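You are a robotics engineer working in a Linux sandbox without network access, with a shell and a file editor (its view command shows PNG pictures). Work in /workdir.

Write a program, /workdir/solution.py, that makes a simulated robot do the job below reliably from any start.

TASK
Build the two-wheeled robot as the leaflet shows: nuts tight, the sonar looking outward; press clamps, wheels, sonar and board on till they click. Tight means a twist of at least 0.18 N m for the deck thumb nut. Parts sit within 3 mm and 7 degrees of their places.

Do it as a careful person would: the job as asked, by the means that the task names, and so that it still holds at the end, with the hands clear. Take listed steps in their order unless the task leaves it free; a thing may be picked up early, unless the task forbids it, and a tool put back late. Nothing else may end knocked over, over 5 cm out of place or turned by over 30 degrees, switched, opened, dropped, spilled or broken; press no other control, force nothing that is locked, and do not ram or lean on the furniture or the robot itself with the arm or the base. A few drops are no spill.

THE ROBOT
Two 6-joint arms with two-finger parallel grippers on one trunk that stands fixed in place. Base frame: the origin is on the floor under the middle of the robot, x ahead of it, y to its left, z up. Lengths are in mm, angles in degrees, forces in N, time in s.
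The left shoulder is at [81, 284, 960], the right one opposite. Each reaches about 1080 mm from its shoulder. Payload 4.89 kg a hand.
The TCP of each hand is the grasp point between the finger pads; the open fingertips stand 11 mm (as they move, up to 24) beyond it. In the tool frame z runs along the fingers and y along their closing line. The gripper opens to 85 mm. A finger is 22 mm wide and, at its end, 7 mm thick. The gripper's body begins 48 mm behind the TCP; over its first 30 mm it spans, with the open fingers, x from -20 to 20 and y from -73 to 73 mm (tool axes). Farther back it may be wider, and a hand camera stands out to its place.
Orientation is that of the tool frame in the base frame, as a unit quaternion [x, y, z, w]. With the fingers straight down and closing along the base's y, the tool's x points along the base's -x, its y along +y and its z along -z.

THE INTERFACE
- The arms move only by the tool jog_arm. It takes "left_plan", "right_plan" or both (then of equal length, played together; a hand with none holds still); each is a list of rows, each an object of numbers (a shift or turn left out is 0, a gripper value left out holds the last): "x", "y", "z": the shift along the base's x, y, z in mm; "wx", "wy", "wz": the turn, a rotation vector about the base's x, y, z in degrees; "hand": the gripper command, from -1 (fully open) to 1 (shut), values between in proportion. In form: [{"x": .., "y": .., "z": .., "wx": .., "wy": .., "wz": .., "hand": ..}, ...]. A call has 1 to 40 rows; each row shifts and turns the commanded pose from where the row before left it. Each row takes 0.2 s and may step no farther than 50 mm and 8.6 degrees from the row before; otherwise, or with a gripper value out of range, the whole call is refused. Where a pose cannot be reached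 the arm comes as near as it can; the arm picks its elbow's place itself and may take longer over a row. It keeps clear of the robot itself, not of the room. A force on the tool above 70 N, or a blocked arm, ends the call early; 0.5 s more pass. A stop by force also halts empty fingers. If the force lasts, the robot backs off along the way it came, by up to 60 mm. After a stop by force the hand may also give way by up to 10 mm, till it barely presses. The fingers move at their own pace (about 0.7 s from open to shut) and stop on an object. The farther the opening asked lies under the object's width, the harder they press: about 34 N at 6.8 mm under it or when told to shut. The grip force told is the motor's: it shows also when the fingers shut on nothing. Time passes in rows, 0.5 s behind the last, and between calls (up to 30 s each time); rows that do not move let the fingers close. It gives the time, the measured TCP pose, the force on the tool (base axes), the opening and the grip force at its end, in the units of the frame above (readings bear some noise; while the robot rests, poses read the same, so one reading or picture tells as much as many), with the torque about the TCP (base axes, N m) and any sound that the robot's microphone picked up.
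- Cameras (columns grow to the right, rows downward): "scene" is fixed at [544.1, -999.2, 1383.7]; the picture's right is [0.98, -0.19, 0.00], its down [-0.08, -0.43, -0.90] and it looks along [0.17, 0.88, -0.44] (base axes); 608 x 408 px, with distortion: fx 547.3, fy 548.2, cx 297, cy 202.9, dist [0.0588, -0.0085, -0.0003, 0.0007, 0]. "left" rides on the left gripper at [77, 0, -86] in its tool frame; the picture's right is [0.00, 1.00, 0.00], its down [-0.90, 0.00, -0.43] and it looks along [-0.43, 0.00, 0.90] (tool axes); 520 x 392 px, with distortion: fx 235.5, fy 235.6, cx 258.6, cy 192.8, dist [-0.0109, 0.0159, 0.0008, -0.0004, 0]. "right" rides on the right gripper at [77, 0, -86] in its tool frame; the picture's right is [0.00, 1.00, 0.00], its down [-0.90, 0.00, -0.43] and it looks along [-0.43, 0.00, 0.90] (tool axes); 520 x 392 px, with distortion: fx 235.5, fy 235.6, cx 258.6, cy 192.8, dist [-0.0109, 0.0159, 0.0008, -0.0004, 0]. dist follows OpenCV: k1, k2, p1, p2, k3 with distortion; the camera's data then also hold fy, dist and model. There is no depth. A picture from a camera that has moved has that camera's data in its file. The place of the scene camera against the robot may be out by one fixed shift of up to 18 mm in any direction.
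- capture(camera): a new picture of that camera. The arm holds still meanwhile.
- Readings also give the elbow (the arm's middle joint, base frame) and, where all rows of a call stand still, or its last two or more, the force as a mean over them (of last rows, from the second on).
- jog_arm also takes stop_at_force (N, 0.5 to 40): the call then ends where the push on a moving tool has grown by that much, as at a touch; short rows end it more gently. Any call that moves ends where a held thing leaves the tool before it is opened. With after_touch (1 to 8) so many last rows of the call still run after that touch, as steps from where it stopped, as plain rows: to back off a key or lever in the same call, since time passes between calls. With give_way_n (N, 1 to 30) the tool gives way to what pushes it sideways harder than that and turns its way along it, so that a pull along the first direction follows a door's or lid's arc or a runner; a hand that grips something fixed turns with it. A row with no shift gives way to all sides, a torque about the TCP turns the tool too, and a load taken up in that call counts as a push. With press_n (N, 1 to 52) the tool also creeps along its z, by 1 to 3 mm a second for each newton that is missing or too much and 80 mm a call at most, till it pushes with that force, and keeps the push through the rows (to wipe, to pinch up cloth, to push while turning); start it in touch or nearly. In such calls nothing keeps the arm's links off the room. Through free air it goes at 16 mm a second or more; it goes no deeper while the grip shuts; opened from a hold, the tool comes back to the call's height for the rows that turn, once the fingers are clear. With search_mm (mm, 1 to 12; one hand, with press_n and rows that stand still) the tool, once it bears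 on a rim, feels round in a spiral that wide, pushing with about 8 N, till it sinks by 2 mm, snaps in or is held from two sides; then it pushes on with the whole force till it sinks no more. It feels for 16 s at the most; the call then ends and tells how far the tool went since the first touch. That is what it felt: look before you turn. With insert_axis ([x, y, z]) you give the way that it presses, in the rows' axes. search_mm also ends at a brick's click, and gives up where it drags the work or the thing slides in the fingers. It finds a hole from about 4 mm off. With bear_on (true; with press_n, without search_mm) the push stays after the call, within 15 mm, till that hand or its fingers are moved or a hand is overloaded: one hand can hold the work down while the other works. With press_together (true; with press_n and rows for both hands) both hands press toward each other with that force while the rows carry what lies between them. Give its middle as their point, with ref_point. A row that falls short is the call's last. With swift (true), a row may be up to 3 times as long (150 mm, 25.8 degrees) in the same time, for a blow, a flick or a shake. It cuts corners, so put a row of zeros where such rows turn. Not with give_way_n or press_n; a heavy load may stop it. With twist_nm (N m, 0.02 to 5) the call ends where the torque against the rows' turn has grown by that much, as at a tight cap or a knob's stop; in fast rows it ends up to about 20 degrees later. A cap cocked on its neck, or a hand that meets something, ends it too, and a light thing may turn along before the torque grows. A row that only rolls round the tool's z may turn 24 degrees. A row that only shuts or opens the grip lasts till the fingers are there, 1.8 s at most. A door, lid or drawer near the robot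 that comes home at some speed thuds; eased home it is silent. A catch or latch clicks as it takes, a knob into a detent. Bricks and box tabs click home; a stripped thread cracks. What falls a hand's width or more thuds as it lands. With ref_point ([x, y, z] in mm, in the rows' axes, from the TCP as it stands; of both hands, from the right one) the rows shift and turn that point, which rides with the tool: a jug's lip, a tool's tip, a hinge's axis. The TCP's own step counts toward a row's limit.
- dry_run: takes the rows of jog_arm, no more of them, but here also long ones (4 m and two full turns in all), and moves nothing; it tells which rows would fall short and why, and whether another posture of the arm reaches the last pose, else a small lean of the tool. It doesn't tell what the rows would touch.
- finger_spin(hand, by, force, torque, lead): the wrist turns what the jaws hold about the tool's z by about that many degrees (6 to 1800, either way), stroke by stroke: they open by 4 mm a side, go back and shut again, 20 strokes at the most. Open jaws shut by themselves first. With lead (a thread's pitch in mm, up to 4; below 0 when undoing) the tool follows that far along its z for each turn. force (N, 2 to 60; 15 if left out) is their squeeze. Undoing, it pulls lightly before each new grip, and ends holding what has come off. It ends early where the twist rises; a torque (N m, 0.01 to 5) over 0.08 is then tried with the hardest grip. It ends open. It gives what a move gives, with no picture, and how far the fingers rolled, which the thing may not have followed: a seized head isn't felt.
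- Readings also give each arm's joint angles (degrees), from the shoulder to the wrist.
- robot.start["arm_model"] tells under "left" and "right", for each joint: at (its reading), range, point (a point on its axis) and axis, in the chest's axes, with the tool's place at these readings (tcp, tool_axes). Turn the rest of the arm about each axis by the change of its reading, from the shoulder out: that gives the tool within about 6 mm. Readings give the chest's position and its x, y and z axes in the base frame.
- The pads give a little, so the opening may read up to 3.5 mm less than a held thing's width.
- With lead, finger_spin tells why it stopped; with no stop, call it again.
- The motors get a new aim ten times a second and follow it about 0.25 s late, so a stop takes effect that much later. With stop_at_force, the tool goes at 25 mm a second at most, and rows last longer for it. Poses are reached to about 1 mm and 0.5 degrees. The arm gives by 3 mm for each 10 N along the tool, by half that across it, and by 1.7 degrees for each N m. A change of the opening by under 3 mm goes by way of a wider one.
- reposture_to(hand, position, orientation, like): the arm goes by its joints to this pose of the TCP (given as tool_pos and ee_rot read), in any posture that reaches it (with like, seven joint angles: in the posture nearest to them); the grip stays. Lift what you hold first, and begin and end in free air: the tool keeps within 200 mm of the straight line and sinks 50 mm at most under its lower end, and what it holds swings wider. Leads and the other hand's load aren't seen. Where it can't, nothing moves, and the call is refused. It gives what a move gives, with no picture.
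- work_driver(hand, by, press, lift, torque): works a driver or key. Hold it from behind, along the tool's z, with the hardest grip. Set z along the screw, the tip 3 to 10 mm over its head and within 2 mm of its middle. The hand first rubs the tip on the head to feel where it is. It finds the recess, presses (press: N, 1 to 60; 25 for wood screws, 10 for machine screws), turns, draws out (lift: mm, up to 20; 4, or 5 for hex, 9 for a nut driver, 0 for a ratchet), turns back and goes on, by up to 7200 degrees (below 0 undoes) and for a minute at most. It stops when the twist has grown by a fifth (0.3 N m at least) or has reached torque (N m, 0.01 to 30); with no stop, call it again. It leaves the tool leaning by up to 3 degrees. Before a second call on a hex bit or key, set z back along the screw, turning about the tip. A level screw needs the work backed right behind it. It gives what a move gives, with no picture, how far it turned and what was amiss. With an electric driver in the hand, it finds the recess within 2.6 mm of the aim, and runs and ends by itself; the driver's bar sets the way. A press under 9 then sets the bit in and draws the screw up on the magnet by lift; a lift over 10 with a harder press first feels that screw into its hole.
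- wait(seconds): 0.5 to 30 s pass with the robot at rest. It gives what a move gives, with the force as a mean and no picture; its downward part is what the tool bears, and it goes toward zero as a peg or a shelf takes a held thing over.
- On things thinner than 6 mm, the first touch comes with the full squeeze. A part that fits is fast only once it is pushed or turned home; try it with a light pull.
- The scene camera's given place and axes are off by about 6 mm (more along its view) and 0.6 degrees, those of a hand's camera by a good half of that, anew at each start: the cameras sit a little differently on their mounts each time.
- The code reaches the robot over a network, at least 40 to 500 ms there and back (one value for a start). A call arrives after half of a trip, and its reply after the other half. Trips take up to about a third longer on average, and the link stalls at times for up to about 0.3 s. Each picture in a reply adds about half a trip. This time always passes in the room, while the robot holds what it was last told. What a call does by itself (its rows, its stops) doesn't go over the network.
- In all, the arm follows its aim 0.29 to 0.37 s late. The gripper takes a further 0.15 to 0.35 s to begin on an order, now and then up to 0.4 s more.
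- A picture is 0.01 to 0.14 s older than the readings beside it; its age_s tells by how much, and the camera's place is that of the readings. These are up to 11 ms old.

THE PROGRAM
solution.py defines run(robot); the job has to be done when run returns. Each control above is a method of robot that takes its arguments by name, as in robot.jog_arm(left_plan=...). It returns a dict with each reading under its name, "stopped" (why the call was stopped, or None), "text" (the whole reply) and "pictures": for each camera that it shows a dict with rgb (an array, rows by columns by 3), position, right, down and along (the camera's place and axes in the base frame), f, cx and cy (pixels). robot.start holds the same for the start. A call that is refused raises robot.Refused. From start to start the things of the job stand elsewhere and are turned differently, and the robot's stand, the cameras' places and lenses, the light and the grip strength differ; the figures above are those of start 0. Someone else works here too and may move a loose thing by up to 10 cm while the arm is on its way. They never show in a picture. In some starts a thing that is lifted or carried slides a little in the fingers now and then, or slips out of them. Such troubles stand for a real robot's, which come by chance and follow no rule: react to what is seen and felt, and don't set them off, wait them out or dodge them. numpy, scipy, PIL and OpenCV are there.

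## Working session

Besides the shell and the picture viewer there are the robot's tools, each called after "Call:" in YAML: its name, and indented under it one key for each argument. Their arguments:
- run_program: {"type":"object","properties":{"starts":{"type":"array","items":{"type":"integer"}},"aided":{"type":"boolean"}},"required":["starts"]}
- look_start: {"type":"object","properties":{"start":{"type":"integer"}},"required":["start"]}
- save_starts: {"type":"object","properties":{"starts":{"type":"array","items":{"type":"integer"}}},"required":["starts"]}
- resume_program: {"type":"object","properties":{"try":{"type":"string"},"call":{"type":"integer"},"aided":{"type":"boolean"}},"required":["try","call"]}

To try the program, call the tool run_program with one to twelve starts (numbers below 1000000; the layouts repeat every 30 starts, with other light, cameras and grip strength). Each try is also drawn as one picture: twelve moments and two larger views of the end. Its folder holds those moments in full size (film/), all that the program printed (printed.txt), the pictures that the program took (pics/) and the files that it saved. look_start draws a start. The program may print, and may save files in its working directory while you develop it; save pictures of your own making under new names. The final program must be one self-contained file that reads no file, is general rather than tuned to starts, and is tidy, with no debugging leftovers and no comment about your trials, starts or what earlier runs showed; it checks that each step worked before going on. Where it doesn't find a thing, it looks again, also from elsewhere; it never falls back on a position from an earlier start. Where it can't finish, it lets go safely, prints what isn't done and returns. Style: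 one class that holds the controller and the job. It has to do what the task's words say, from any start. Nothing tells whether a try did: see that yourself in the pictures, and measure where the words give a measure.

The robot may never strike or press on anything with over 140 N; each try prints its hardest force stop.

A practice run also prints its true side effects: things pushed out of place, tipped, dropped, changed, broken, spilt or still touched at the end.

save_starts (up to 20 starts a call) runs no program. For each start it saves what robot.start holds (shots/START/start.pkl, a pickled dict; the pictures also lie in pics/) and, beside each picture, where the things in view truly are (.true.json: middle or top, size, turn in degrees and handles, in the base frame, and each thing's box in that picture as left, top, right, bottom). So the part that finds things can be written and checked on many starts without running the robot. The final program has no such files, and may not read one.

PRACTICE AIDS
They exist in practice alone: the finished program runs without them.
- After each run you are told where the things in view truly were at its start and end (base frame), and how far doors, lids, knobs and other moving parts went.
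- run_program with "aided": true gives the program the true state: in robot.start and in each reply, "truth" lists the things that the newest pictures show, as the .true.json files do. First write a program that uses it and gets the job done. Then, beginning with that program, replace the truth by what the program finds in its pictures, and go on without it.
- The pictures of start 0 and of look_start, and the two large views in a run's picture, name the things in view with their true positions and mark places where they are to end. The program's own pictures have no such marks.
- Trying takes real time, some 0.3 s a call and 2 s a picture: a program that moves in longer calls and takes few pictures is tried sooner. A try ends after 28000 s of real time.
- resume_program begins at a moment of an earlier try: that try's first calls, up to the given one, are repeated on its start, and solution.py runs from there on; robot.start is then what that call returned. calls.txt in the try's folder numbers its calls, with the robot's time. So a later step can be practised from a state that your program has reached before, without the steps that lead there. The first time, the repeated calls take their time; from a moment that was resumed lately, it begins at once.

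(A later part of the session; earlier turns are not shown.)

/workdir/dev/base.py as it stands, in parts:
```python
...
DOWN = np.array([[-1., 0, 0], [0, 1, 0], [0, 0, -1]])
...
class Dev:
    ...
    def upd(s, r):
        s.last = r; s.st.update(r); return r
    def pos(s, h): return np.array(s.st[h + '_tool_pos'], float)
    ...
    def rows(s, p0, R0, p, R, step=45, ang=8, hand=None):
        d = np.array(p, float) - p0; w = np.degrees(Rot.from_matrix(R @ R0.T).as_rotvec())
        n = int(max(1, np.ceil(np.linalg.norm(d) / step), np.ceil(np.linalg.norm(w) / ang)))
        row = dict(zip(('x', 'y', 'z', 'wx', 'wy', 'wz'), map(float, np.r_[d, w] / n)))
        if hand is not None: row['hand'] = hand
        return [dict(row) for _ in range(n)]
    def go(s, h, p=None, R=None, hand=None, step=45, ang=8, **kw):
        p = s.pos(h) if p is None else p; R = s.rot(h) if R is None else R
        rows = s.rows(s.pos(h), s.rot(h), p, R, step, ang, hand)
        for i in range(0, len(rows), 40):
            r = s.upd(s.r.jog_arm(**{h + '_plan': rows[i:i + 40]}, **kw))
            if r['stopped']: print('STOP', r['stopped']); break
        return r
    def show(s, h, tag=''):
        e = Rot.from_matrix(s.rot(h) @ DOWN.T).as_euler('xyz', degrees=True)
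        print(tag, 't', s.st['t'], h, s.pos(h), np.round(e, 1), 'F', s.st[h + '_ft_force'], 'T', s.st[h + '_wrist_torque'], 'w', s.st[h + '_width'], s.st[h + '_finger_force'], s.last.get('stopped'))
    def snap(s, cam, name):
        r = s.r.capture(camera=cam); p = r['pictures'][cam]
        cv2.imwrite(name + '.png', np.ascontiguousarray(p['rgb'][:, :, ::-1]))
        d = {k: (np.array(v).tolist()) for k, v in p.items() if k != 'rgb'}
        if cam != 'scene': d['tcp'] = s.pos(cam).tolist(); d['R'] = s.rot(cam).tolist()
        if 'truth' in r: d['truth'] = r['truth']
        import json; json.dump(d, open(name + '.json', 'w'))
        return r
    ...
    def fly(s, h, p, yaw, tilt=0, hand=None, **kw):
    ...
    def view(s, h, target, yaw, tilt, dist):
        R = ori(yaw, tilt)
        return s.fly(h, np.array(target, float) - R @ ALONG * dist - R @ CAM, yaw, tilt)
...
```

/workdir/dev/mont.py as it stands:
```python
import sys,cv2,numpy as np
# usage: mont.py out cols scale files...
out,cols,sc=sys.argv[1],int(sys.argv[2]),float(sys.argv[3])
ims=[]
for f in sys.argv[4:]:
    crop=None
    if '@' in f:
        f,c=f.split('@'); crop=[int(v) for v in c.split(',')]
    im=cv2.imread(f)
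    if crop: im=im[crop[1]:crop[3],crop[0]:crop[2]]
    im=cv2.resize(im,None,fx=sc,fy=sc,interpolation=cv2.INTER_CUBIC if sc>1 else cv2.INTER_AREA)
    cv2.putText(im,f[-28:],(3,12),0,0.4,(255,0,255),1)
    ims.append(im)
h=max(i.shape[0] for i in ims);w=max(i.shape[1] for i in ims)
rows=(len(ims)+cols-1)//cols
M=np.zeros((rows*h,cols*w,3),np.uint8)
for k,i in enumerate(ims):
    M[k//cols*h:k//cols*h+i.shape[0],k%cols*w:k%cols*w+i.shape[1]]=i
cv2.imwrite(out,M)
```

View /tmp/m.png

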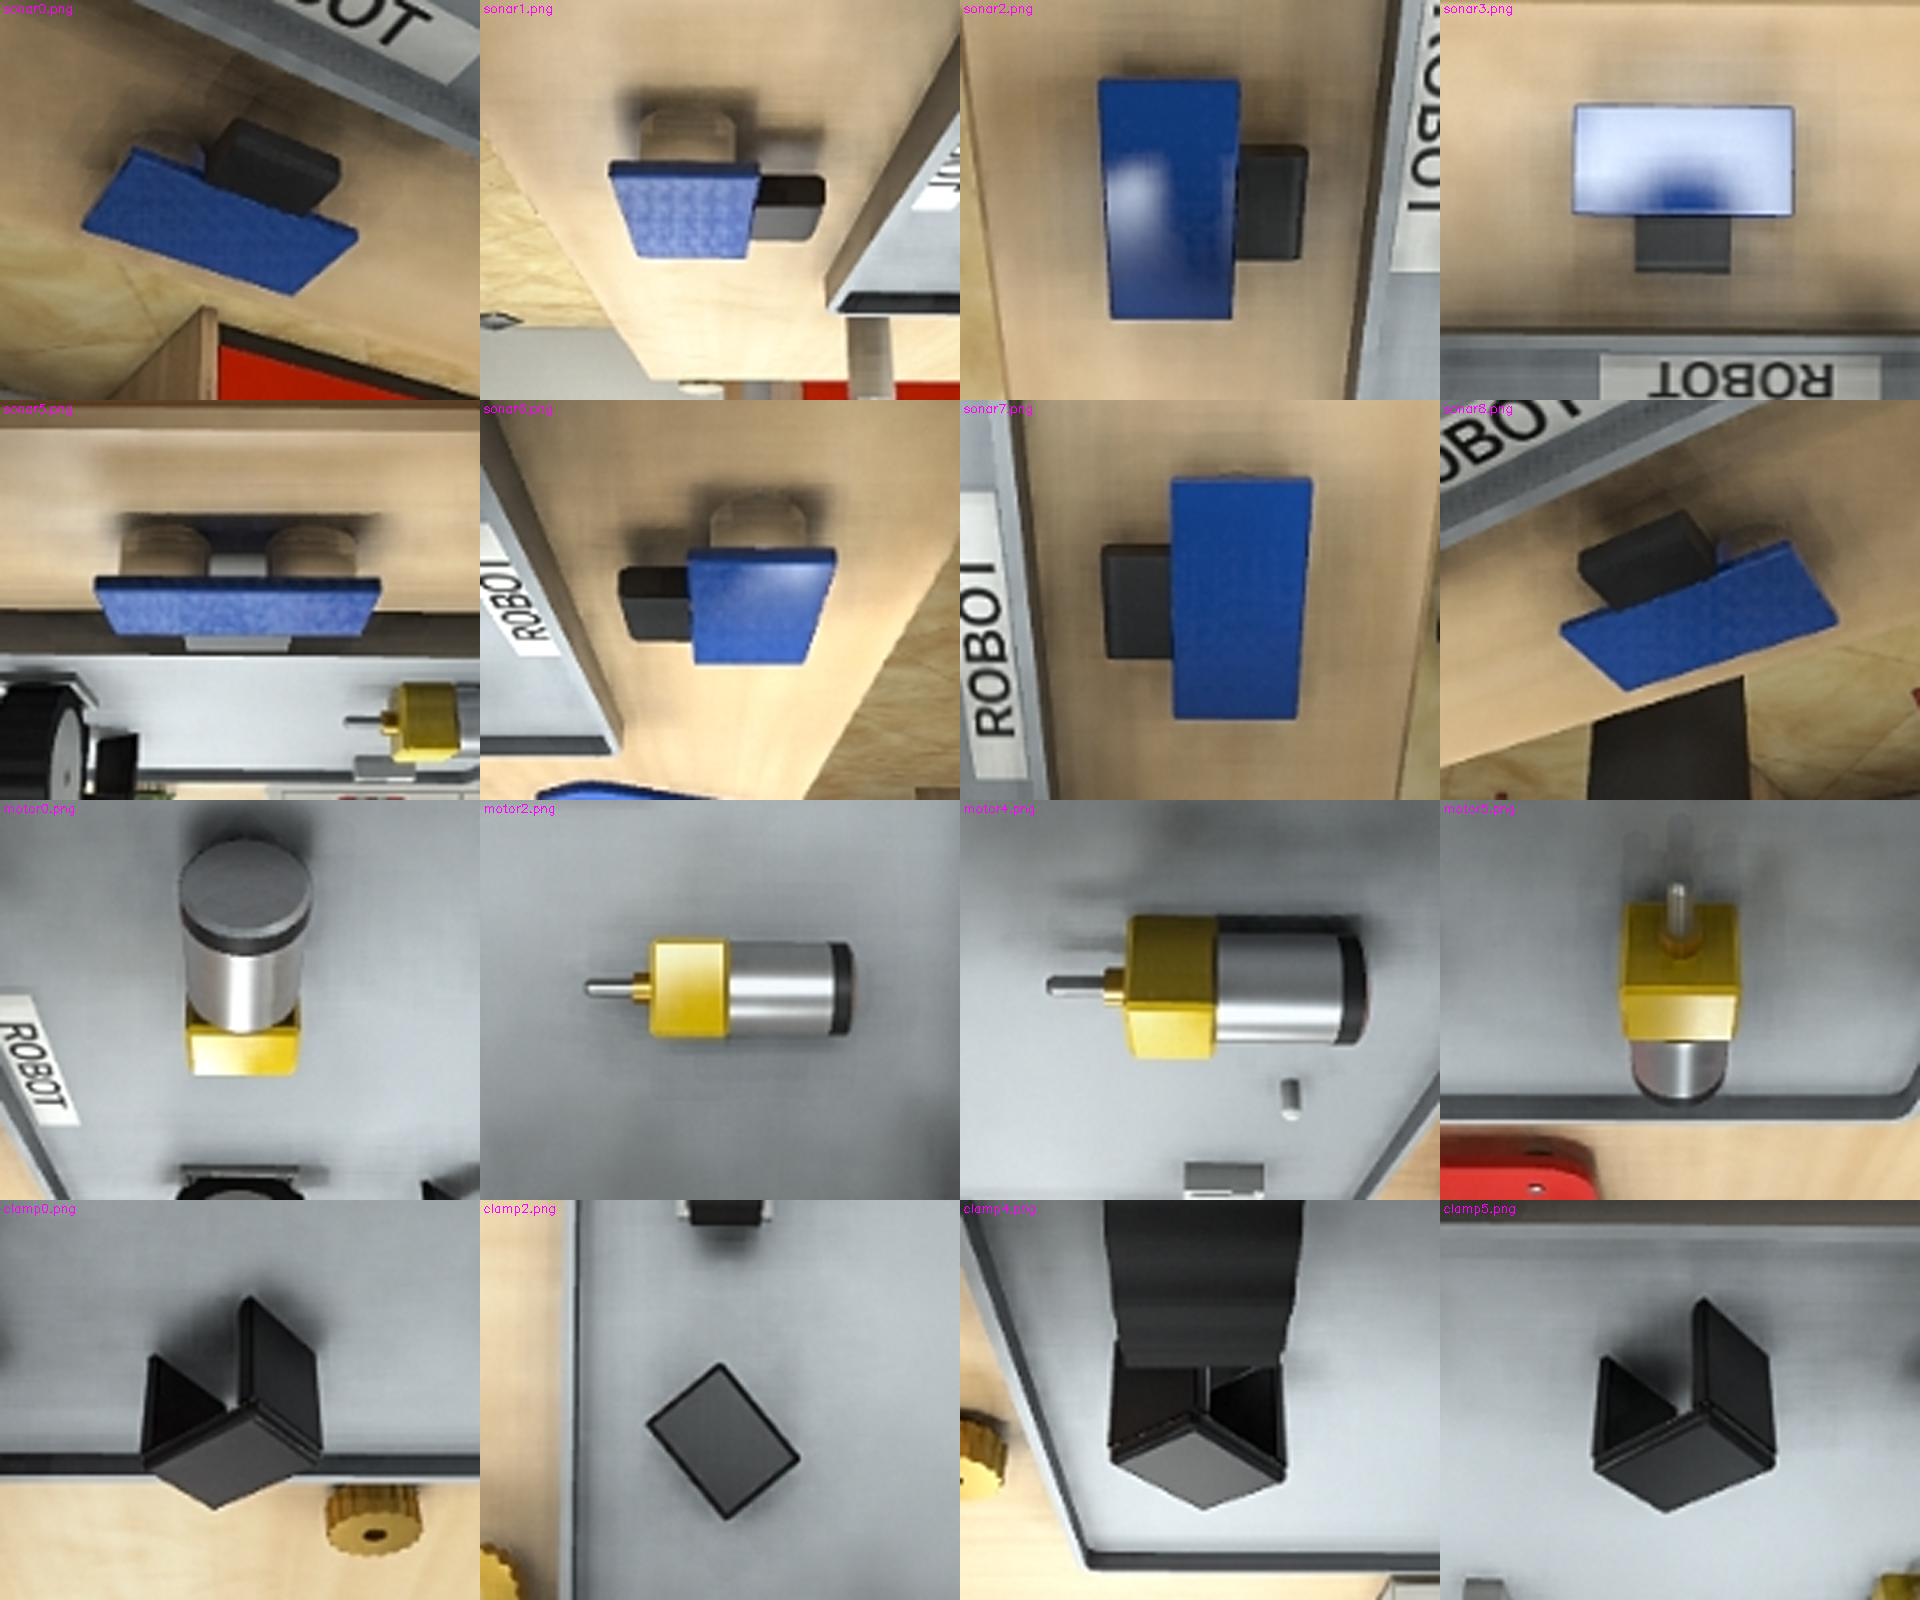

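View /tmp/m2.png

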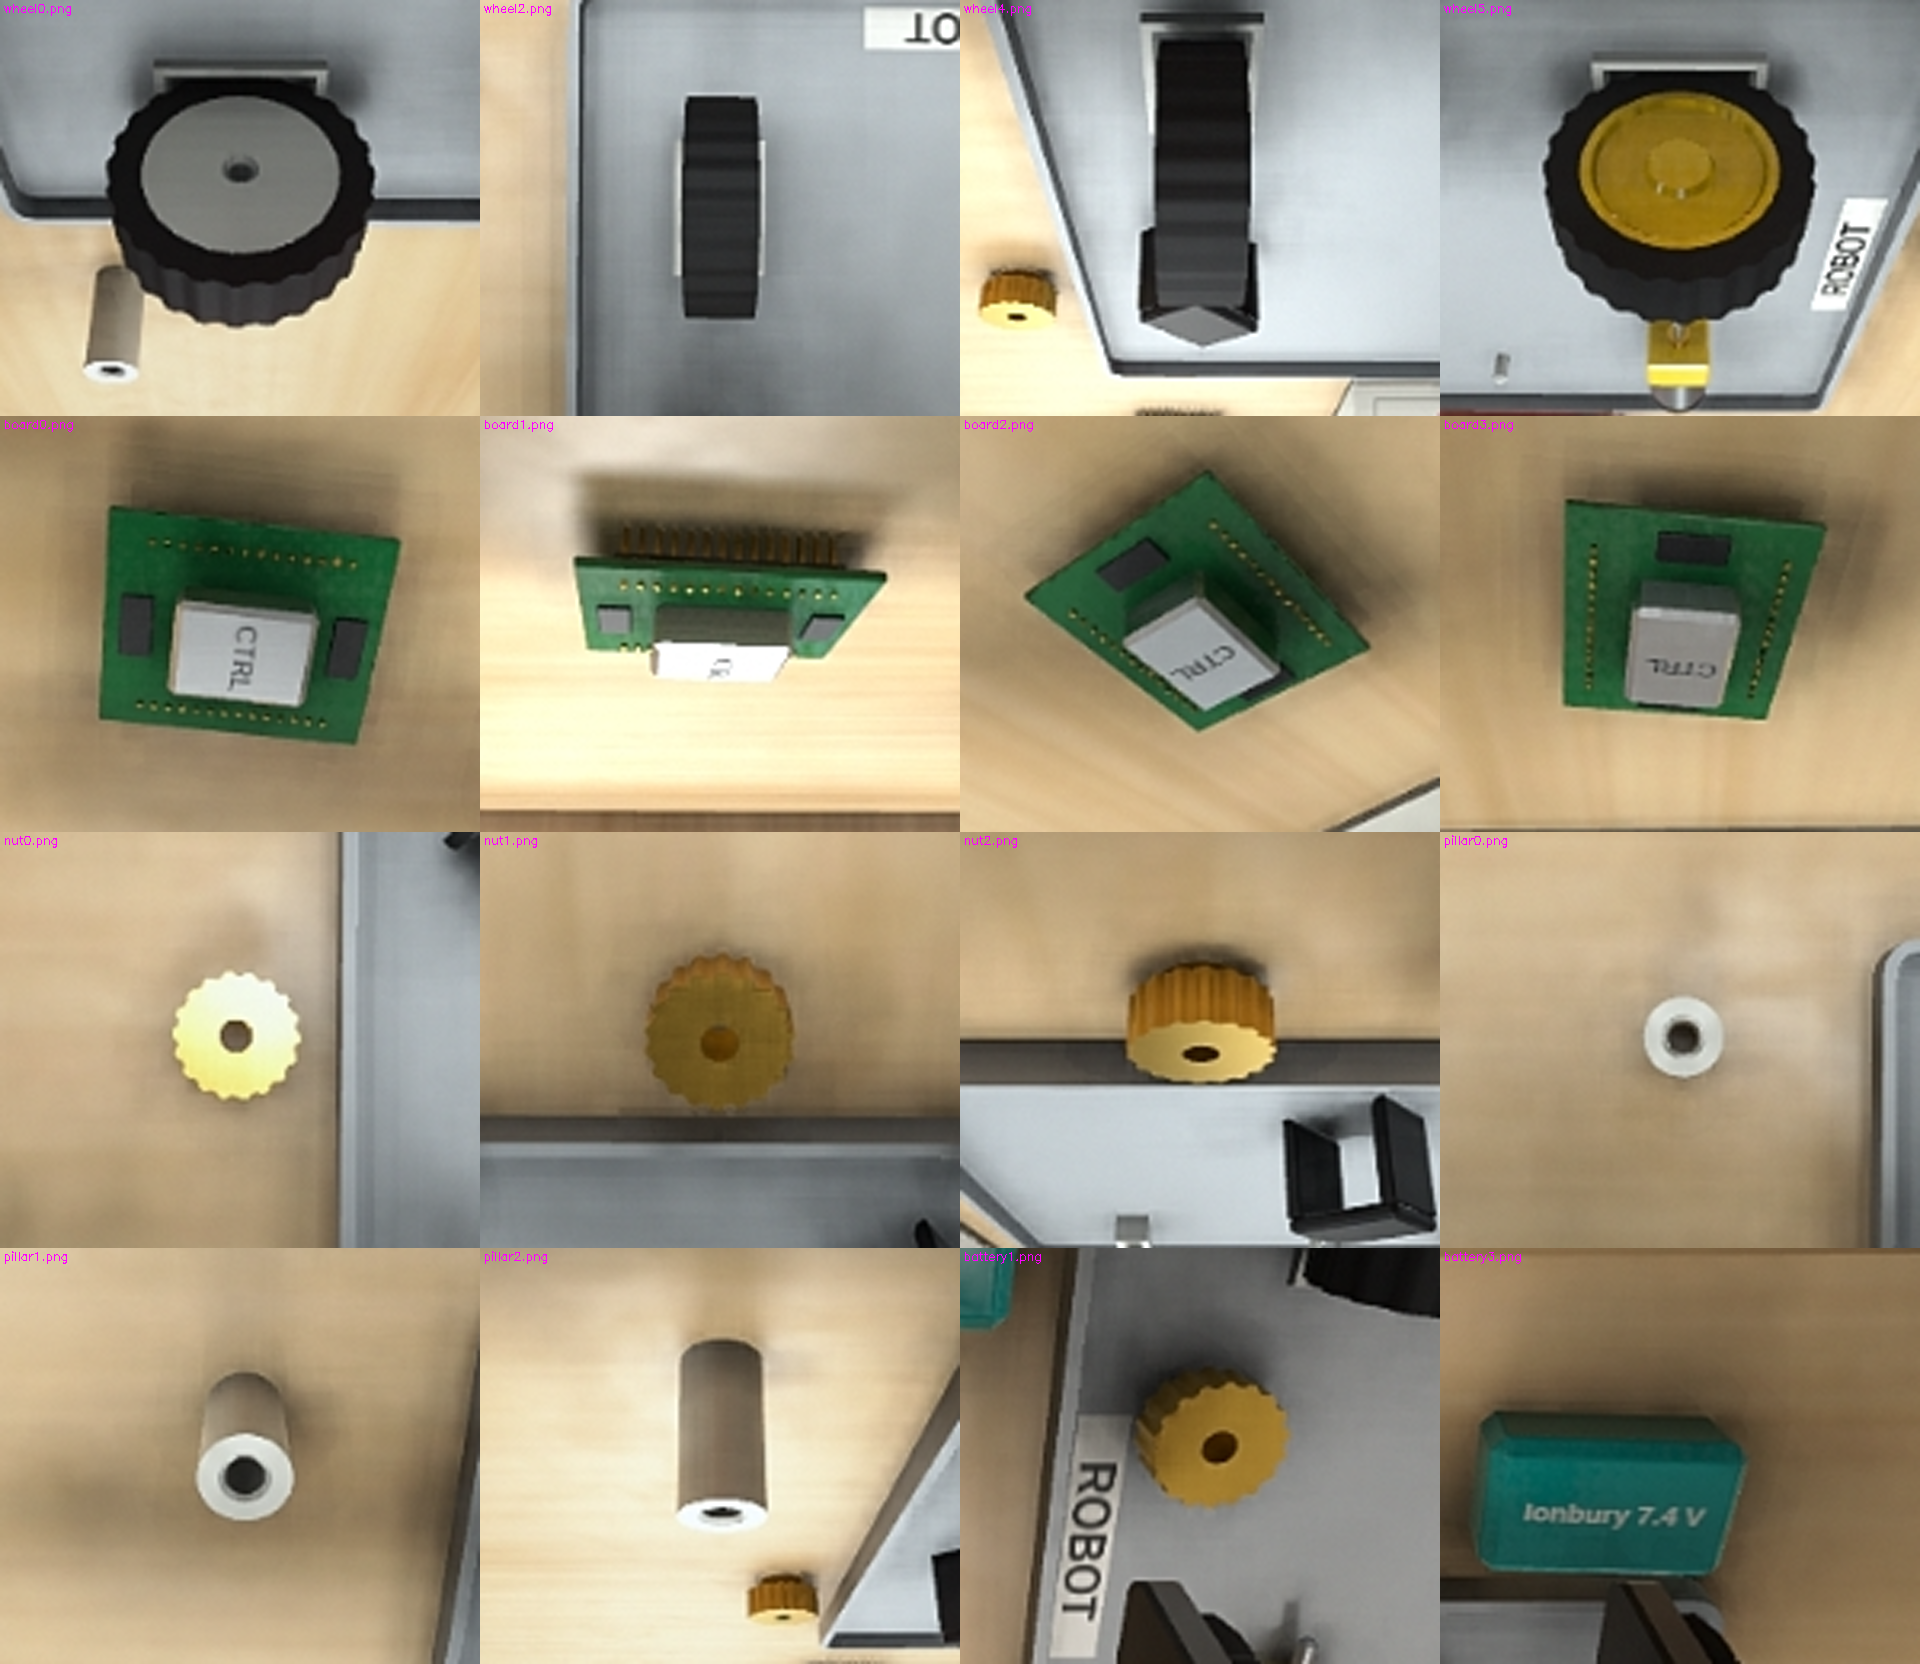

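View /tmp/m3.png

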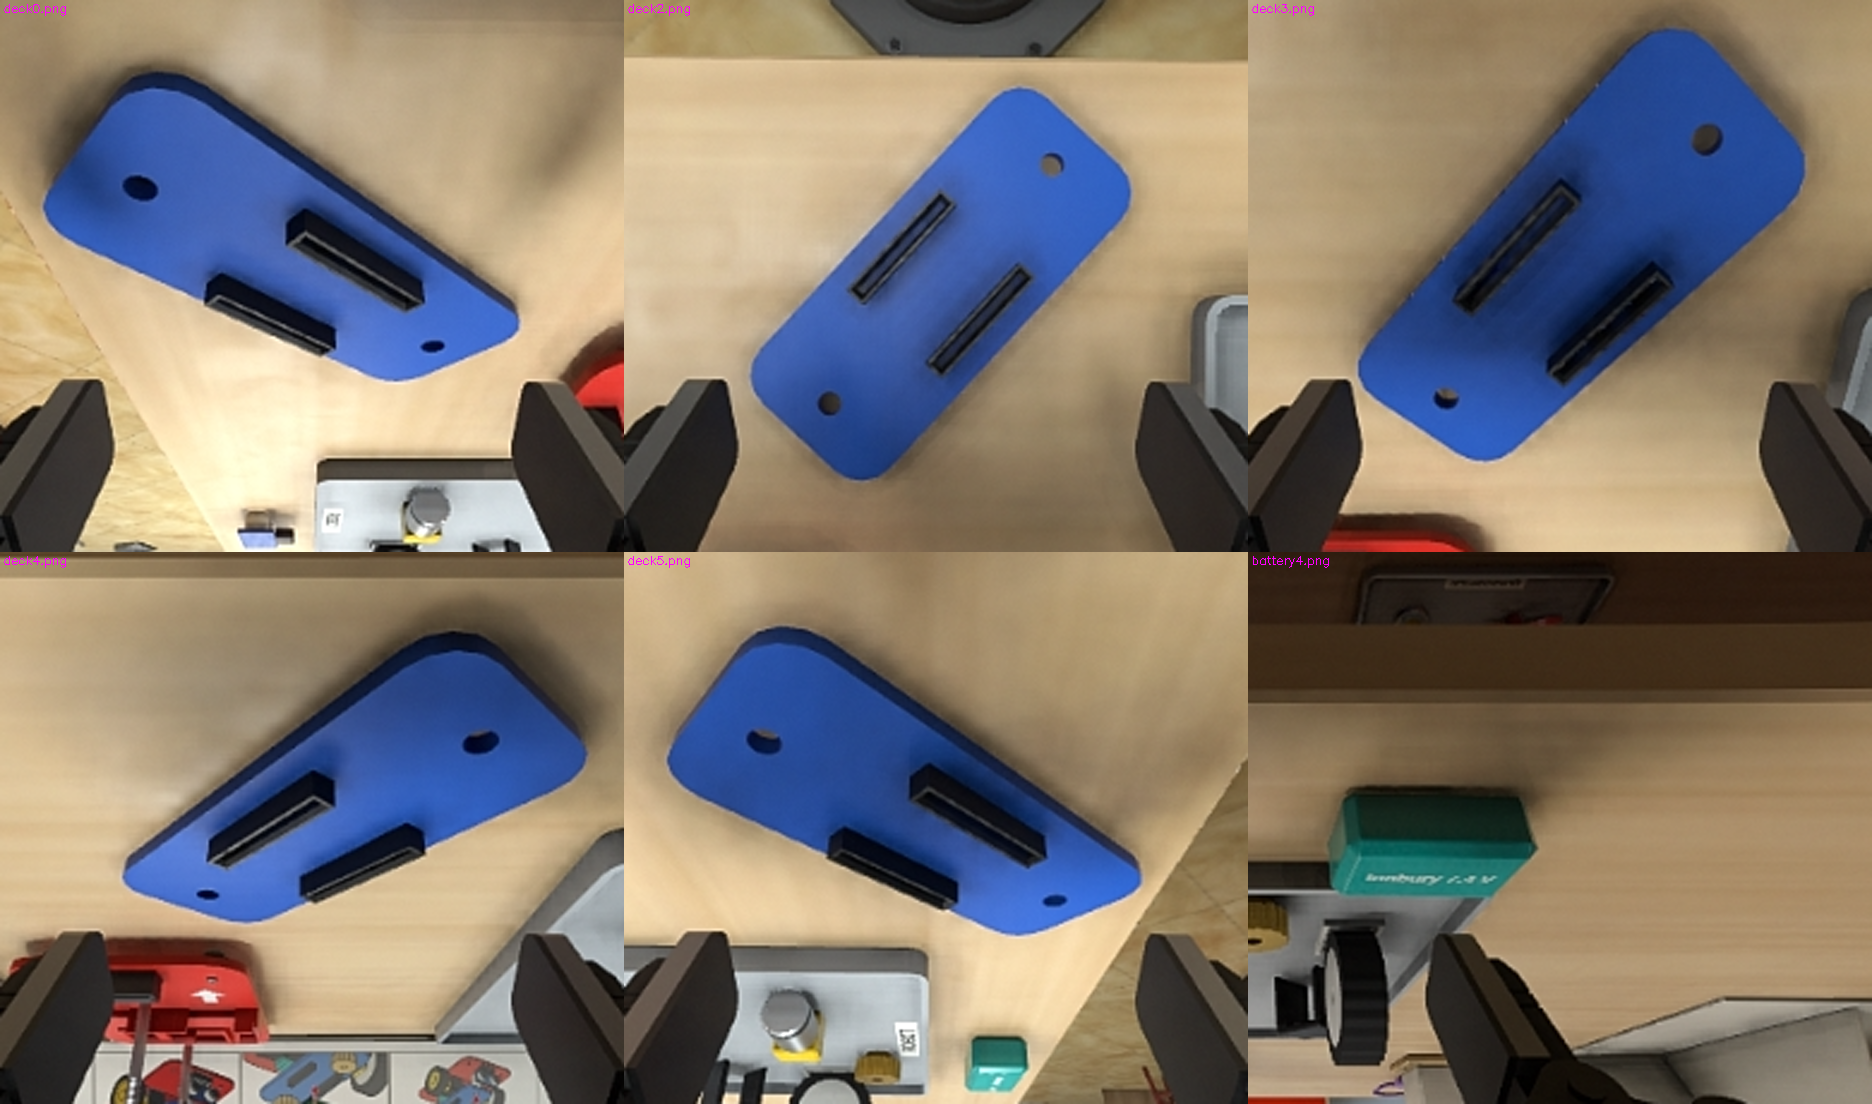

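```bash
cd /workdir; cat dev/base.py > solution.py; cat >> solution.py <<'E'

def run(robot):
    d = Dev(robot); h = 'right'
    def J(rows, **kw):
        p0 = d.pos(h); t0 = d.st['t']
        r = d.upd(robot.jog_arm(right_plan=rows, **kw))
        print(rows[0], len(rows), 'moved', np.round(d.pos(h) - p0, 1), 'dt', round(d.st['t'] - t0, 1), end=' '); d.show(h)
        return r
    d.fly('left', [500, 400, 1000], 0)
    d.fly(h, [650, -250, 900], 0); d.show(h, 'target 650 -250 900')
    d.upd(robot.wait(seconds=1)); d.show(h, 'wait')
    J([{}]); J([{}] * 3)
    for k in range(3): J([{'x': 0.3}])
    for k in range(3): J([{'x': -0.5}])
    for k in range(3): J([{'y': 1}])
    for k in range(2): J([{'y': -2}])
    for k in range(2): J([{'z': -3}])
    J([{'wz': 0.5}]); J([{'wz': 0.5}]); J([{'wz': -1}]); J([{'wx': 0.5}]); J([{'wx': -0.5}])
    J([{'x': 45}] * 2); d.upd(robot.wait(seconds=1)); d.show(h, 'wait'); J([{}])
    J([{'x': -45}] * 2 + [{}] * 2); J([{}])
    J([{'z': -5}] * 6); J([{'z': 5}] * 6); J([{'y': 10}] * 6);  J([{'y': -10}] * 6)
    J([{'wz': 8}] * 10); J([{'wz': -8}] * 10)
    for k in range(3):
        d.go(h, [650, -250, 900], DOWN); d.show(h, 'corr')
    r = robot.dry_run(right_plan=[{'x': 500}]); print(r)
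    d.fly(h, [650, -100, 900], 0)
    d.view('left', [650, -100, 950], -90, 45, 260)
    for i, v in enumerate((-1, -0.5, 0, 0.25, 0.5, 0.75, 1)):
        J([{'hand': v}]); d.snap(h, f'own{i}')
        d.fly(h, [650, -100, 900], 0); d.snap('left', f'side{i}')
        d.fly(h, [650, -100, 900], 90); d.snap('left', f'front{i}')
        d.fly(h, [650, -100, 900], 0)
    print(d.snap('scene', 'scene')['text'])
E
```

```text
(no output)
```

Call:
run_program:
  starts: [271]
  aided: true

```text
start 271: the program ran to its end; ended at 125 s after 90 calls; force stops 0; side effects: none; picture: runs/008_start271/film.png
truly, at the start (base frame, mm): robot chassis middle [729.0, -119.0, 770.0], turned -90.0 degrees; drive motor middle [625.0, 98.0, 754.0], turned -96.0 degrees; deck pillar middle [774.0, 314.0, 756.0], turned 65.0 degrees; drive motor middle [625.0, -258.0, 754.0], turned -87.0 degrees; deck pillar middle [588.0, -461.0, 756.0], turned 126.0 degrees; battery pack middle [528.0, 171.0, 750.0], turned 88.0 degrees; top deck middle [563.0, -44.0, 746.0], turned 48.0 degrees; motor clamp middle [684.0, 205.0, 758.0], turned -134.0 degrees; motor clamp middle [700.0, -375.0, 758.0], turned 130.0 degrees; drive wheel middle [625.0, 215.0, 770.0], turned 72.0 degrees; drive wheel middle [625.0, -375.0, 770.0], turned 69.0 degrees; deck thumb nut middle [594.0, 175.0, 751.0], turned 90.0 degrees; deck thumb nut middle [739.0, -437.0, 747.0], turned -155.0 degrees; control board middle [923.0, -387.0, 749.0], turned -6.0 degrees; sonar head middle [534.0, -318.0, 747.0], turned -90.0 degrees; second robot tray middle [690.0, -305.0, 747.0], turned -90.0 degrees
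truly, at the end (base frame, mm): robot chassis middle [729.0, -119.0, 770.0], turned -90.0 degrees; drive motor middle [625.0, 98.0, 754.0], turned -96.0 degrees; deck pillar middle [774.0, 314.0, 756.0], turned 65.0 degrees; drive motor middle [625.0, -258.0, 754.0], turned -87.0 degrees; deck pillar middle [588.0, -461.0, 756.0], turned 126.0 degrees; battery pack middle [528.0, 171.0, 750.0], turned 88.0 degrees; top deck middle [563.0, -44.0, 746.0], turned 48.0 degrees; motor clamp middle [684.0, 205.0, 758.0], turned -134.0 degrees; motor clamp middle [700.0, -375.0, 758.0], turned 130.0 degrees; drive wheel middle [625.0, 215.0, 770.0], turned 72.0 degrees; drive wheel middle [625.0, -375.0, 770.0], turned 69.0 degrees; deck thumb nut middle [594.0, 175.0, 751.0], turned 90.0 degrees; deck thumb nut middle [739.0, -437.0, 747.0], turned -155.0 degrees; control board middle [923.0, -387.0, 749.0], turned -6.0 degrees; sonar head middle [534.0, -318.0, 747.0], turned -90.0 degrees; second robot tray middle [690.0, -305.0, 747.0], turned -90.0 degrees
ck', 'centre': [563.0, -44.0, 746.0], 'size': [54.0, 128.0, 12.0], 'yaw': 48.0, 'tilt': 0, 'foot_top_z': [740.0, 752.0]}, {'name': 'motor clamp', 'centre': [684.0, 205.0, 758.0], 'size': [22.0, 28.0, 29.0], 'yaw': -134.0, 'tilt': 0, 'foot_top_z': [744.0, 773.0]}, {'name': 'motor clamp', 'centre': [700.0, -375.0, 758.0], 'size': [22.0, 28.0, 29.0], 'yaw': 130.0, 'tilt': 0, 'foot_top_z': [744.0, 773.0]}, {'name': 'drive wheel', 'centre': [625.0, 215.0, 770.0], 'size': [52.0, 52.0, 16.0], 'yaw': 72.0, 'tilt': 90, 'foot_top_z': [744.0, 796.0]}, {'name': 'drive wheel', 'centre': [625.0, -375.0, 770.0], 'size': [52.0, 52.0, 16.0], 'yaw': 69.0, 'tilt': 90, 'foot_top_z': [744.0, 796.0]}, {'name': 'deck thumb nut', 'centre':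 [594.0, 175.0, 751.0], 'size': [26.0, 26.0, 14.0], 'yaw': 90.0, 'tilt': 0, 'foot_top_z': [744.0, 758.0]}, {'name': 'deck thumb nut', 'centre': [739.0, -437.0, 747.0], 'size': [26.0, 26.0, 14.0], 'yaw': -155.0, 'tilt': 0, 'foot_top_z': [740.0, 754.0]}, {'name': 'control board', 'centre': [923.0, -387.0, 749.0], 'size': [42.0, 50.0, 19.0], 'yaw': -6.0, 'tilt': 0, 'foot_top_z': [740.0, 759.0]}, {'name': 'sonar head', 'centre': [534.0, -318.0, 747.0], 'size': [46.0, 14.0, 35.0], 'yaw': -90.0, 'tilt': 90, 'foot_top_z': [740.0, 754.0]}, {'name': 'second robot tray', 'centre': [690.0, -305.0, 747.0], 'size': [220.0, 250.0, 14.0], 'yaw': -90.0, 'tilt': 0, 'foot_top_z': [740.0, 754.0]}], 'pictures': {}}
{'hand': -1} 1 moved [-0.1  0.1  0.1] dt 1.0  t 56.7 right [651.1 -99.8 900.4] [ 0.3 -0.   0.2] F [-0.1, 0.3, -0.3] T [-0.05, 0.01, 0.05] w 85.5 0.0 None
{'hand': -0.5} 1 moved [0. 0. 0.] dt 1.4  t 66.6 right [ 649.9 -100.1  899.8] [ 0.1 -0.1 -0.1] F [0.3, -0.3, -0.7] T [-0.04, 0.01, 0.03] w 64.4 0.1 None
{'hand': 0} 1 moved [0. 0. 0.] dt 1.4  t 76.6 right [ 649.9 -100.   899.9] [-0.1  0.2 -0. ] F [-1.2, 0.1, 0.3] T [-0.01, 0.02, -0.01] w 42.3 0.0 None
{'hand': 0.25} 1 moved [ 0.1 -0.1  0. ] dt 1.4  t 86.5 right [650.1 -99.9 900.1] [ 0.2  0.1 -0.1] F [-0.1, -0.1, 0.2] T [0.0, 0.0, 0.0] w 32.3 0.1 None
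{'hand': 0.5} 1 moved [0.2 0.  0.1] dt 1.4  t 96.4 right [ 650.2 -100.1  899.9] [-0.1 -0.1  0.1] F [0.3, -0.1, 0.9] T [-0.02, 0.0, 0.03] w 21.0 0.1 None
{'hand': 0.75} 1 moved [0. 0. 0.] dt 1.8  t 106.6 right [ 649.8 -100.2  900.1] [ 0.1  0.1 -0.1] F [0.2, -0.3, -0.4] T [0.0, -0.02, 0.02] w 10.3 0.0 None
{'hand': 1} 1 moved [0. 0. 0.] dt 1.5  t 116.5 right [ 649.7 -100.6  900.2] [-0.1 -0.2  0. ] F [0.1, -0.7, 0.1] T [0.01, -0.03, 0.0] w 0.1 25.9 None
taken
```

```bash
cd /workdir/runs/008_start271; head -42 printed.txt | cut -c1-900; python3 ../../dev/mont.py /tmp/m.png 4 0.95 own{0,2,4,6}.png side{0,2,4,6}.png front{0,2,4,6}.png
```

```text
target 650 -250 900 t 4.0 right [ 651.6 -250.1  899.5] [-0.2  0.   0. ] F [0.1, -0.5, -0.2] T [0.0, -0.02, 0.0] w 85.5 0.1 None
wait t 5.7 right [ 651.6 -250.2  899.6] [-0.1  0.   0. ] F [0.7, -0.1, -1.5] T [0.01, -0.04, -0.02] w 85.5 0.0 None
{} 1 moved [0. 0. 0.] dt 1.1  t 6.8 right [ 651.6 -250.2  899.6] [-0.1  0.   0. ] F [-0.2, 0.0, 0.1] T [0.01, 0.01, 0.0] w 85.5 0.1 None
{} 3 moved [0. 0. 0.] dt 1.4  t 8.2 right [ 651.6 -250.2  899.6] [-0.1  0.   0. ] F [1.3, -0.1, -0.4] T [0.01, 0.01, -0.03] w 85.5 0.0 None
{'x': 0.3} 1 moved [0. 0. 0.] dt 1.0  t 9.2 right [ 651.6 -250.2  899.6] [-0.1  0.   0. ] F [-0.4, -0.4, 0.3] T [-0.01, 0.0, -0.04] w 85.5 0.1 None
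{'x': 0.3} 1 moved [0. 0. 0.] dt 1.1  t 10.3 right [ 651.6 -250.2  899.6] [-0.1  0.   0. ] F [-0.2, 0.8, 0.8] T [0.0, 0.04, 0.0] w 85.5 0.1 None
{'x': 0.3} 1 moved [0. 0. 0.] dt 1.0  t 11.3 right [ 651.6 -250.2  899.6] [-0.1  0.   0. ] F [-0.1, -0.3, 0.2] T [0.02, -0.02, 0.0] w 85.5 0.1 None
{'x': -0.5} 1 moved [-1.1 -0.3  0.9] dt 1.1  t 12.4 right [ 650.5 -250.5  900.5] [-0.1  0.   0. ] F [-0.1, 0.5, 0.2] T [0.02, 0.0, 0.05] w 85.5 0.1 None
{'x': -0.5} 1 moved [ 0.1  0.1 -0.1] dt 1.0  t 13.4 right [ 650.6 -250.4  900.4] [-0.1  0.   0. ] F [-0.1, -0.1, 0.1] T [0.0, 0.01, 0.0] w 85.5 0.1 None
{'x': -0.5} 1 moved [-0.9  0.8 -0.2] dt 1.1  t 14.5 right [ 649.7 -249.6  900.2] [-0.1  0.   0. ] F [0.3, -0.5, 0.4] T [0.01, -0.03, 0.01] w 85.5 0.1 None
{'y': 1} 1 moved [ 0.  -0.1 -0.1] dt 1.0  t 15.5 right [ 649.7 -249.7  900.1] [-0.1  0.   0. ] F [-0.3, -0.2, -0.4] T [-0.04, 0.0, -0.02] w 85.5 0.0 None
{'y': 1} 1 moved [-0.4  1.3  0.4] dt 1.0  t 16.5 right [ 649.3 -248.4  900.5] [-0.1  0.   0. ] F [0.4, 0.0, -0.2] T [0.0, -0.03, 0.0] w 85.5 0.1 None
{'y': 1} 1 moved [ 0.6  0.9 -0.2] dt 1.1  t 17.6 right [ 649.9 -247.5  900.3] [-0.1  0.   0. ] F [-0.3, 0.6, 0.9] T [-0.04, 0.0, 0.01] w 85.5 0.1 None
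{'y': -2} 1 moved [-0.3 -2.5  0. ] dt 1.0  t 18.6 right [ 649.6 -250.   900.3] [-0.1  0.   0. ] F [-0.1, 0.2, -0.4] T [-0.02, 0.0, -0.04] w 85.5 0.1 None
{'y': -2} 1 moved [-0.1 -2.2  0.3] dt 1.0  t 19.6 right [ 649.5 -252.2  900.6] [-0.1  0.   0. ] F [0.0, 0.0, 0.8] T [0.05, -0.02, 0.0] w 85.5 0.0 None
{'z': -3} 1 moved [ 0.3  1.  -3.3] dt 1.0  t 20.6 right [ 649.8 -251.2  897.3] [-0.1  0.   0. ] F [0.9, 0.8, 0.0] T [0.0, 0.0, -0.01] w 85.5 0.0 None
{'z': -3} 1 moved [ 0.1 -0.2 -2.7] dt 1.0  t 21.6 right [ 649.9 -251.4  894.6] [-0.1  0.   0. ] F [-0.4, -0.7, 0.5] T [0.01, -0.05, -0.01] w 85.5 0.2 None
{'wz': 0.5} 1 moved [ 0.   0.  -0.1] dt 1.1  t 22.7 right [ 649.9 -251.4  894.5] [-0.1  0.   0.5] F [0.7, -0.2, -0.5] T [0.03, 0.0, 0.02] w 85.5 0.0 None
{'wz': 0.5} 1 moved [0.  0.  0.1] dt 1.0  t 23.7 right [ 649.9 -251.4  894.6] [-0.1  0.   1. ] F [-1.0, 0.2, -0.4] T [0.0, -0.01, 0.01] w 85.5 0.1 None
{'wz': -1} 1 moved [0. 0. 0.] dt 1.1  t 24.8 right [ 649.9 -251.4  894.6] [-0.1  0.   0. ] F [0.9, 0.2, 0.1] T [-0.01, -0.01, 0.04] w 85.5 0.1 None
{'wx': 0.5} 1 moved [ 0.  -0.1  0. ] dt 1.0  t 25.8 right [ 649.9 -251.5  894.6] [0.6 0.2 0. ] F [0.1, -0.3, 0.1] T [0.01, 0.01, 0.0] w 85.5 0.1 None
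{'wx': -0.5} 1 moved [0.1 0.1 0. ] dt 1.0  t 26.8 right [ 650.  -251.4  894.6] [-0.1  0.   0. ] F [-0.2, 0.0, 1.2] T [-0.02, -0.01, 0.01] w 85.5 0.1 None
{'x': 45} 2 moved [89.2  0.2 -0.2] dt 1.2  t 28.0 right [ 739.2 -251.2  894.4] [-0.1  0.2 -0. ] F [0.2, 0.2, 0.2] T [0.01, -0.03, 0.0] w 85.5 0.1 None
wait t 29.7 right [ 739.1 -251.   894.5] [-0.1  0.   0. ] F [0.2, 0.1, -0.5] T [0.03, -0.01, 0.02] w 85.5 0.0 None
{} 1 moved [0. 0. 0.] dt 1.1  t 30.8 right [ 739.1 -251.   894.5] [-0.1  0.   0. ] F [0.5, -0.4, 0.0] T [0.0, 0.02, 0.01] w 85.5 0.0 None
{'x': -45} 4 moved [-89.3  -0.5  -0.7] dt 1.6  t 32.4 right [ 649.8 -251.5  893.8] [-0.1 -0.1  0. ] F [-0.6, -0.4, -0.1] T [-0.01, -0.03, 0.0] w 85.5 0.1 None
{} 1 moved [ 0.1  0.1 -0.1] dt 1.1  t 33.5 right [ 649.9 -251.4  893.7] [-0.1  0.   0. ] F [-0.5, -0.2, 0.0] T [0.01, 0.01, 0.05] w 85.5 0.1 None
{'z': -5} 6 moved [  0.2   0.  -29.2] dt 2.0  t 35.5 right [ 650.1 -251.4  864.5] [-0.1  0.   0. ] F [-0.5, 0.1, -0.7] T [-0.01, -0.01, -0.06] w 85.5 0.0 None
{'z': 5} 6 moved [-1.1  0.2 29.8] dt 2.1  t 37.6 right [ 649.  -251.2  894.3] [-0.1  0.   0. ] F [1.2, 0.2, 0.1] T [-0.03, 0.0, -0.02] w 85.5 0.0 None
{'y': 10} 6 moved [ 0.7 60.3  0. ] dt 2.0  t 39.6 right [ 649.7 -190.9  894.3] [-0.1  0.   0. ] F [0.4, -0.2, 0.4] T [0.0, -0.02, 0.0] w 85.5 0.1 None
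{'y': -10} 6 moved [  0.  -60.9   0. ] dt 2.0  t 41.6 right [ 649.7 -251.8  894.3] [0. 0. 0.] F [-0.1, -0.5, 0.0] T [-0.01, 0.0, -0.02] w 85.5 0.1 None
{'wz': 8} 10 moved [0.1 0.3 0. ] dt 2.8  t 44.4 right [ 649.8 -251.5  894.3] [-0.1 -0.1 80.2] F [0.1, 0.5, 0.0] T [-0.01, -0.02, 0.0] w 85.5 0.0 None
{'wz': -8} 10 moved [-0.4  0.2  0.1] dt 2.8  t 47.2 right [ 649.4 -251.3  894.4] [-0.1 -0.1  0.1] F [-0.2, 0.5, 0.1] T [0.01, -0.01, -0.01] w 85.5 0.0 None
corr t 48.3 right [ 649.8 -250.2  899.8] [ 0.1  0.2 -0.3] F [-0.4, -0.1, 0.0] T [0.05, -0.01, 0.01] w 85.5 0.1 None
corr t 49.3 right [ 650.  -249.3  900. ] [-0.2 -0.2  0.3] F [0.9, -0.2, -0.3] T [-0.01, 0.02, 0.01] w 85.5 0.1 None
corr t 50.4 right [ 649.9 -250.3  900.2] [ 0.1  0.2 -0.2] F [0.2, 0.8, -0.5] T [0.03, -0.02, 0.0] w 85.5 0.1 None
{'stopped': None, 'text': 'right hand would fall short: row 1 (row 1: joint 3 at its end (1 is at the shoulder); short by 198.0 mm and 0.0 degrees; no clear posture reaches the last pose from here)', 'right hand would fall short': 'row 1 (row 1: joint 3 at its end (1 is at the shoulder); short by 198.0 mm and 0.0 degrees; no clear posture reaches the last pose from here)', 'truth': [{'name': 'robot chassis', 'centre': [729.0, -119.0, 770.0], 'size': [98.0, 158.0, 60.0], 'yaw': -90.0, 'tilt': 0, 'foot_top_z': [740.0, 800.0]}, {'name': 'drive motor', 'centre': [625.0, 98.0, 754.0], 'size': [20.0, 20.0, 57.0], 'yaw': -96.0, 'tilt': 90, 'foot_top_z': [744.0, 764.0]}, {'name': 'deck pillar', 'centre': [774.0, 314.0, 756.0], 'size': [16.0, 16.0, 32.0], 'yaw': 65.0, 'tilt': 0, 'foot_top_z': [740.0, 772.0]}, {'name': 'drive motor', 'centre': [625.0, -258.0, 754.0], 'size': [20.0, 20.0, 57.0], 'y
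{'hand': -1} 1 moved [-0.1  0.1  0.1] dt 1.0  t 56.7 right [651.1 -99.8 900.4] [ 0.3 -0.   0.2] F [-0.1, 0.3, -0.3] T [-0.05, 0.01, 0.05] w 85.5 0.0 None
{'hand': -0.5} 1 moved [0. 0. 0.] dt 1.4  t 66.6 right [ 649.9 -100.1  899.8] [ 0.1 -0.1 -0.1] F [0.3, -0.3, -0.7] T [-0.04, 0.01, 0.03] w 64.4 0.1 None
{'hand': 0} 1 moved [0. 0. 0.] dt 1.4  t 76.6 right [ 649.9 -100.   899.9] [-0.1  0.2 -0. ] F [-1.2, 0.1, 0.3] T [-0.01, 0.02, -0.01] w 42.3 0.0 None
{'hand': 0.25} 1 moved [ 0.1 -0.1  0. ] dt 1.4  t 86.5 right [650.1 -99.9 900.1] [ 0.2  0.1 -0.1] F [-0.1, -0.1, 0.2] T [0.0, 0.0, 0.0] w 32.3 0.1 None
{'hand': 0.5} 1 moved [0.2 0.  0.1] dt 1.4  t 96.4 right [ 650.2 -100.1  899.9] [-0.1 -0.1  0.1] F [0.3, -0.1, 0.9] T [-0.02, 0.0, 0.03] w 21.0 0.1 None
```

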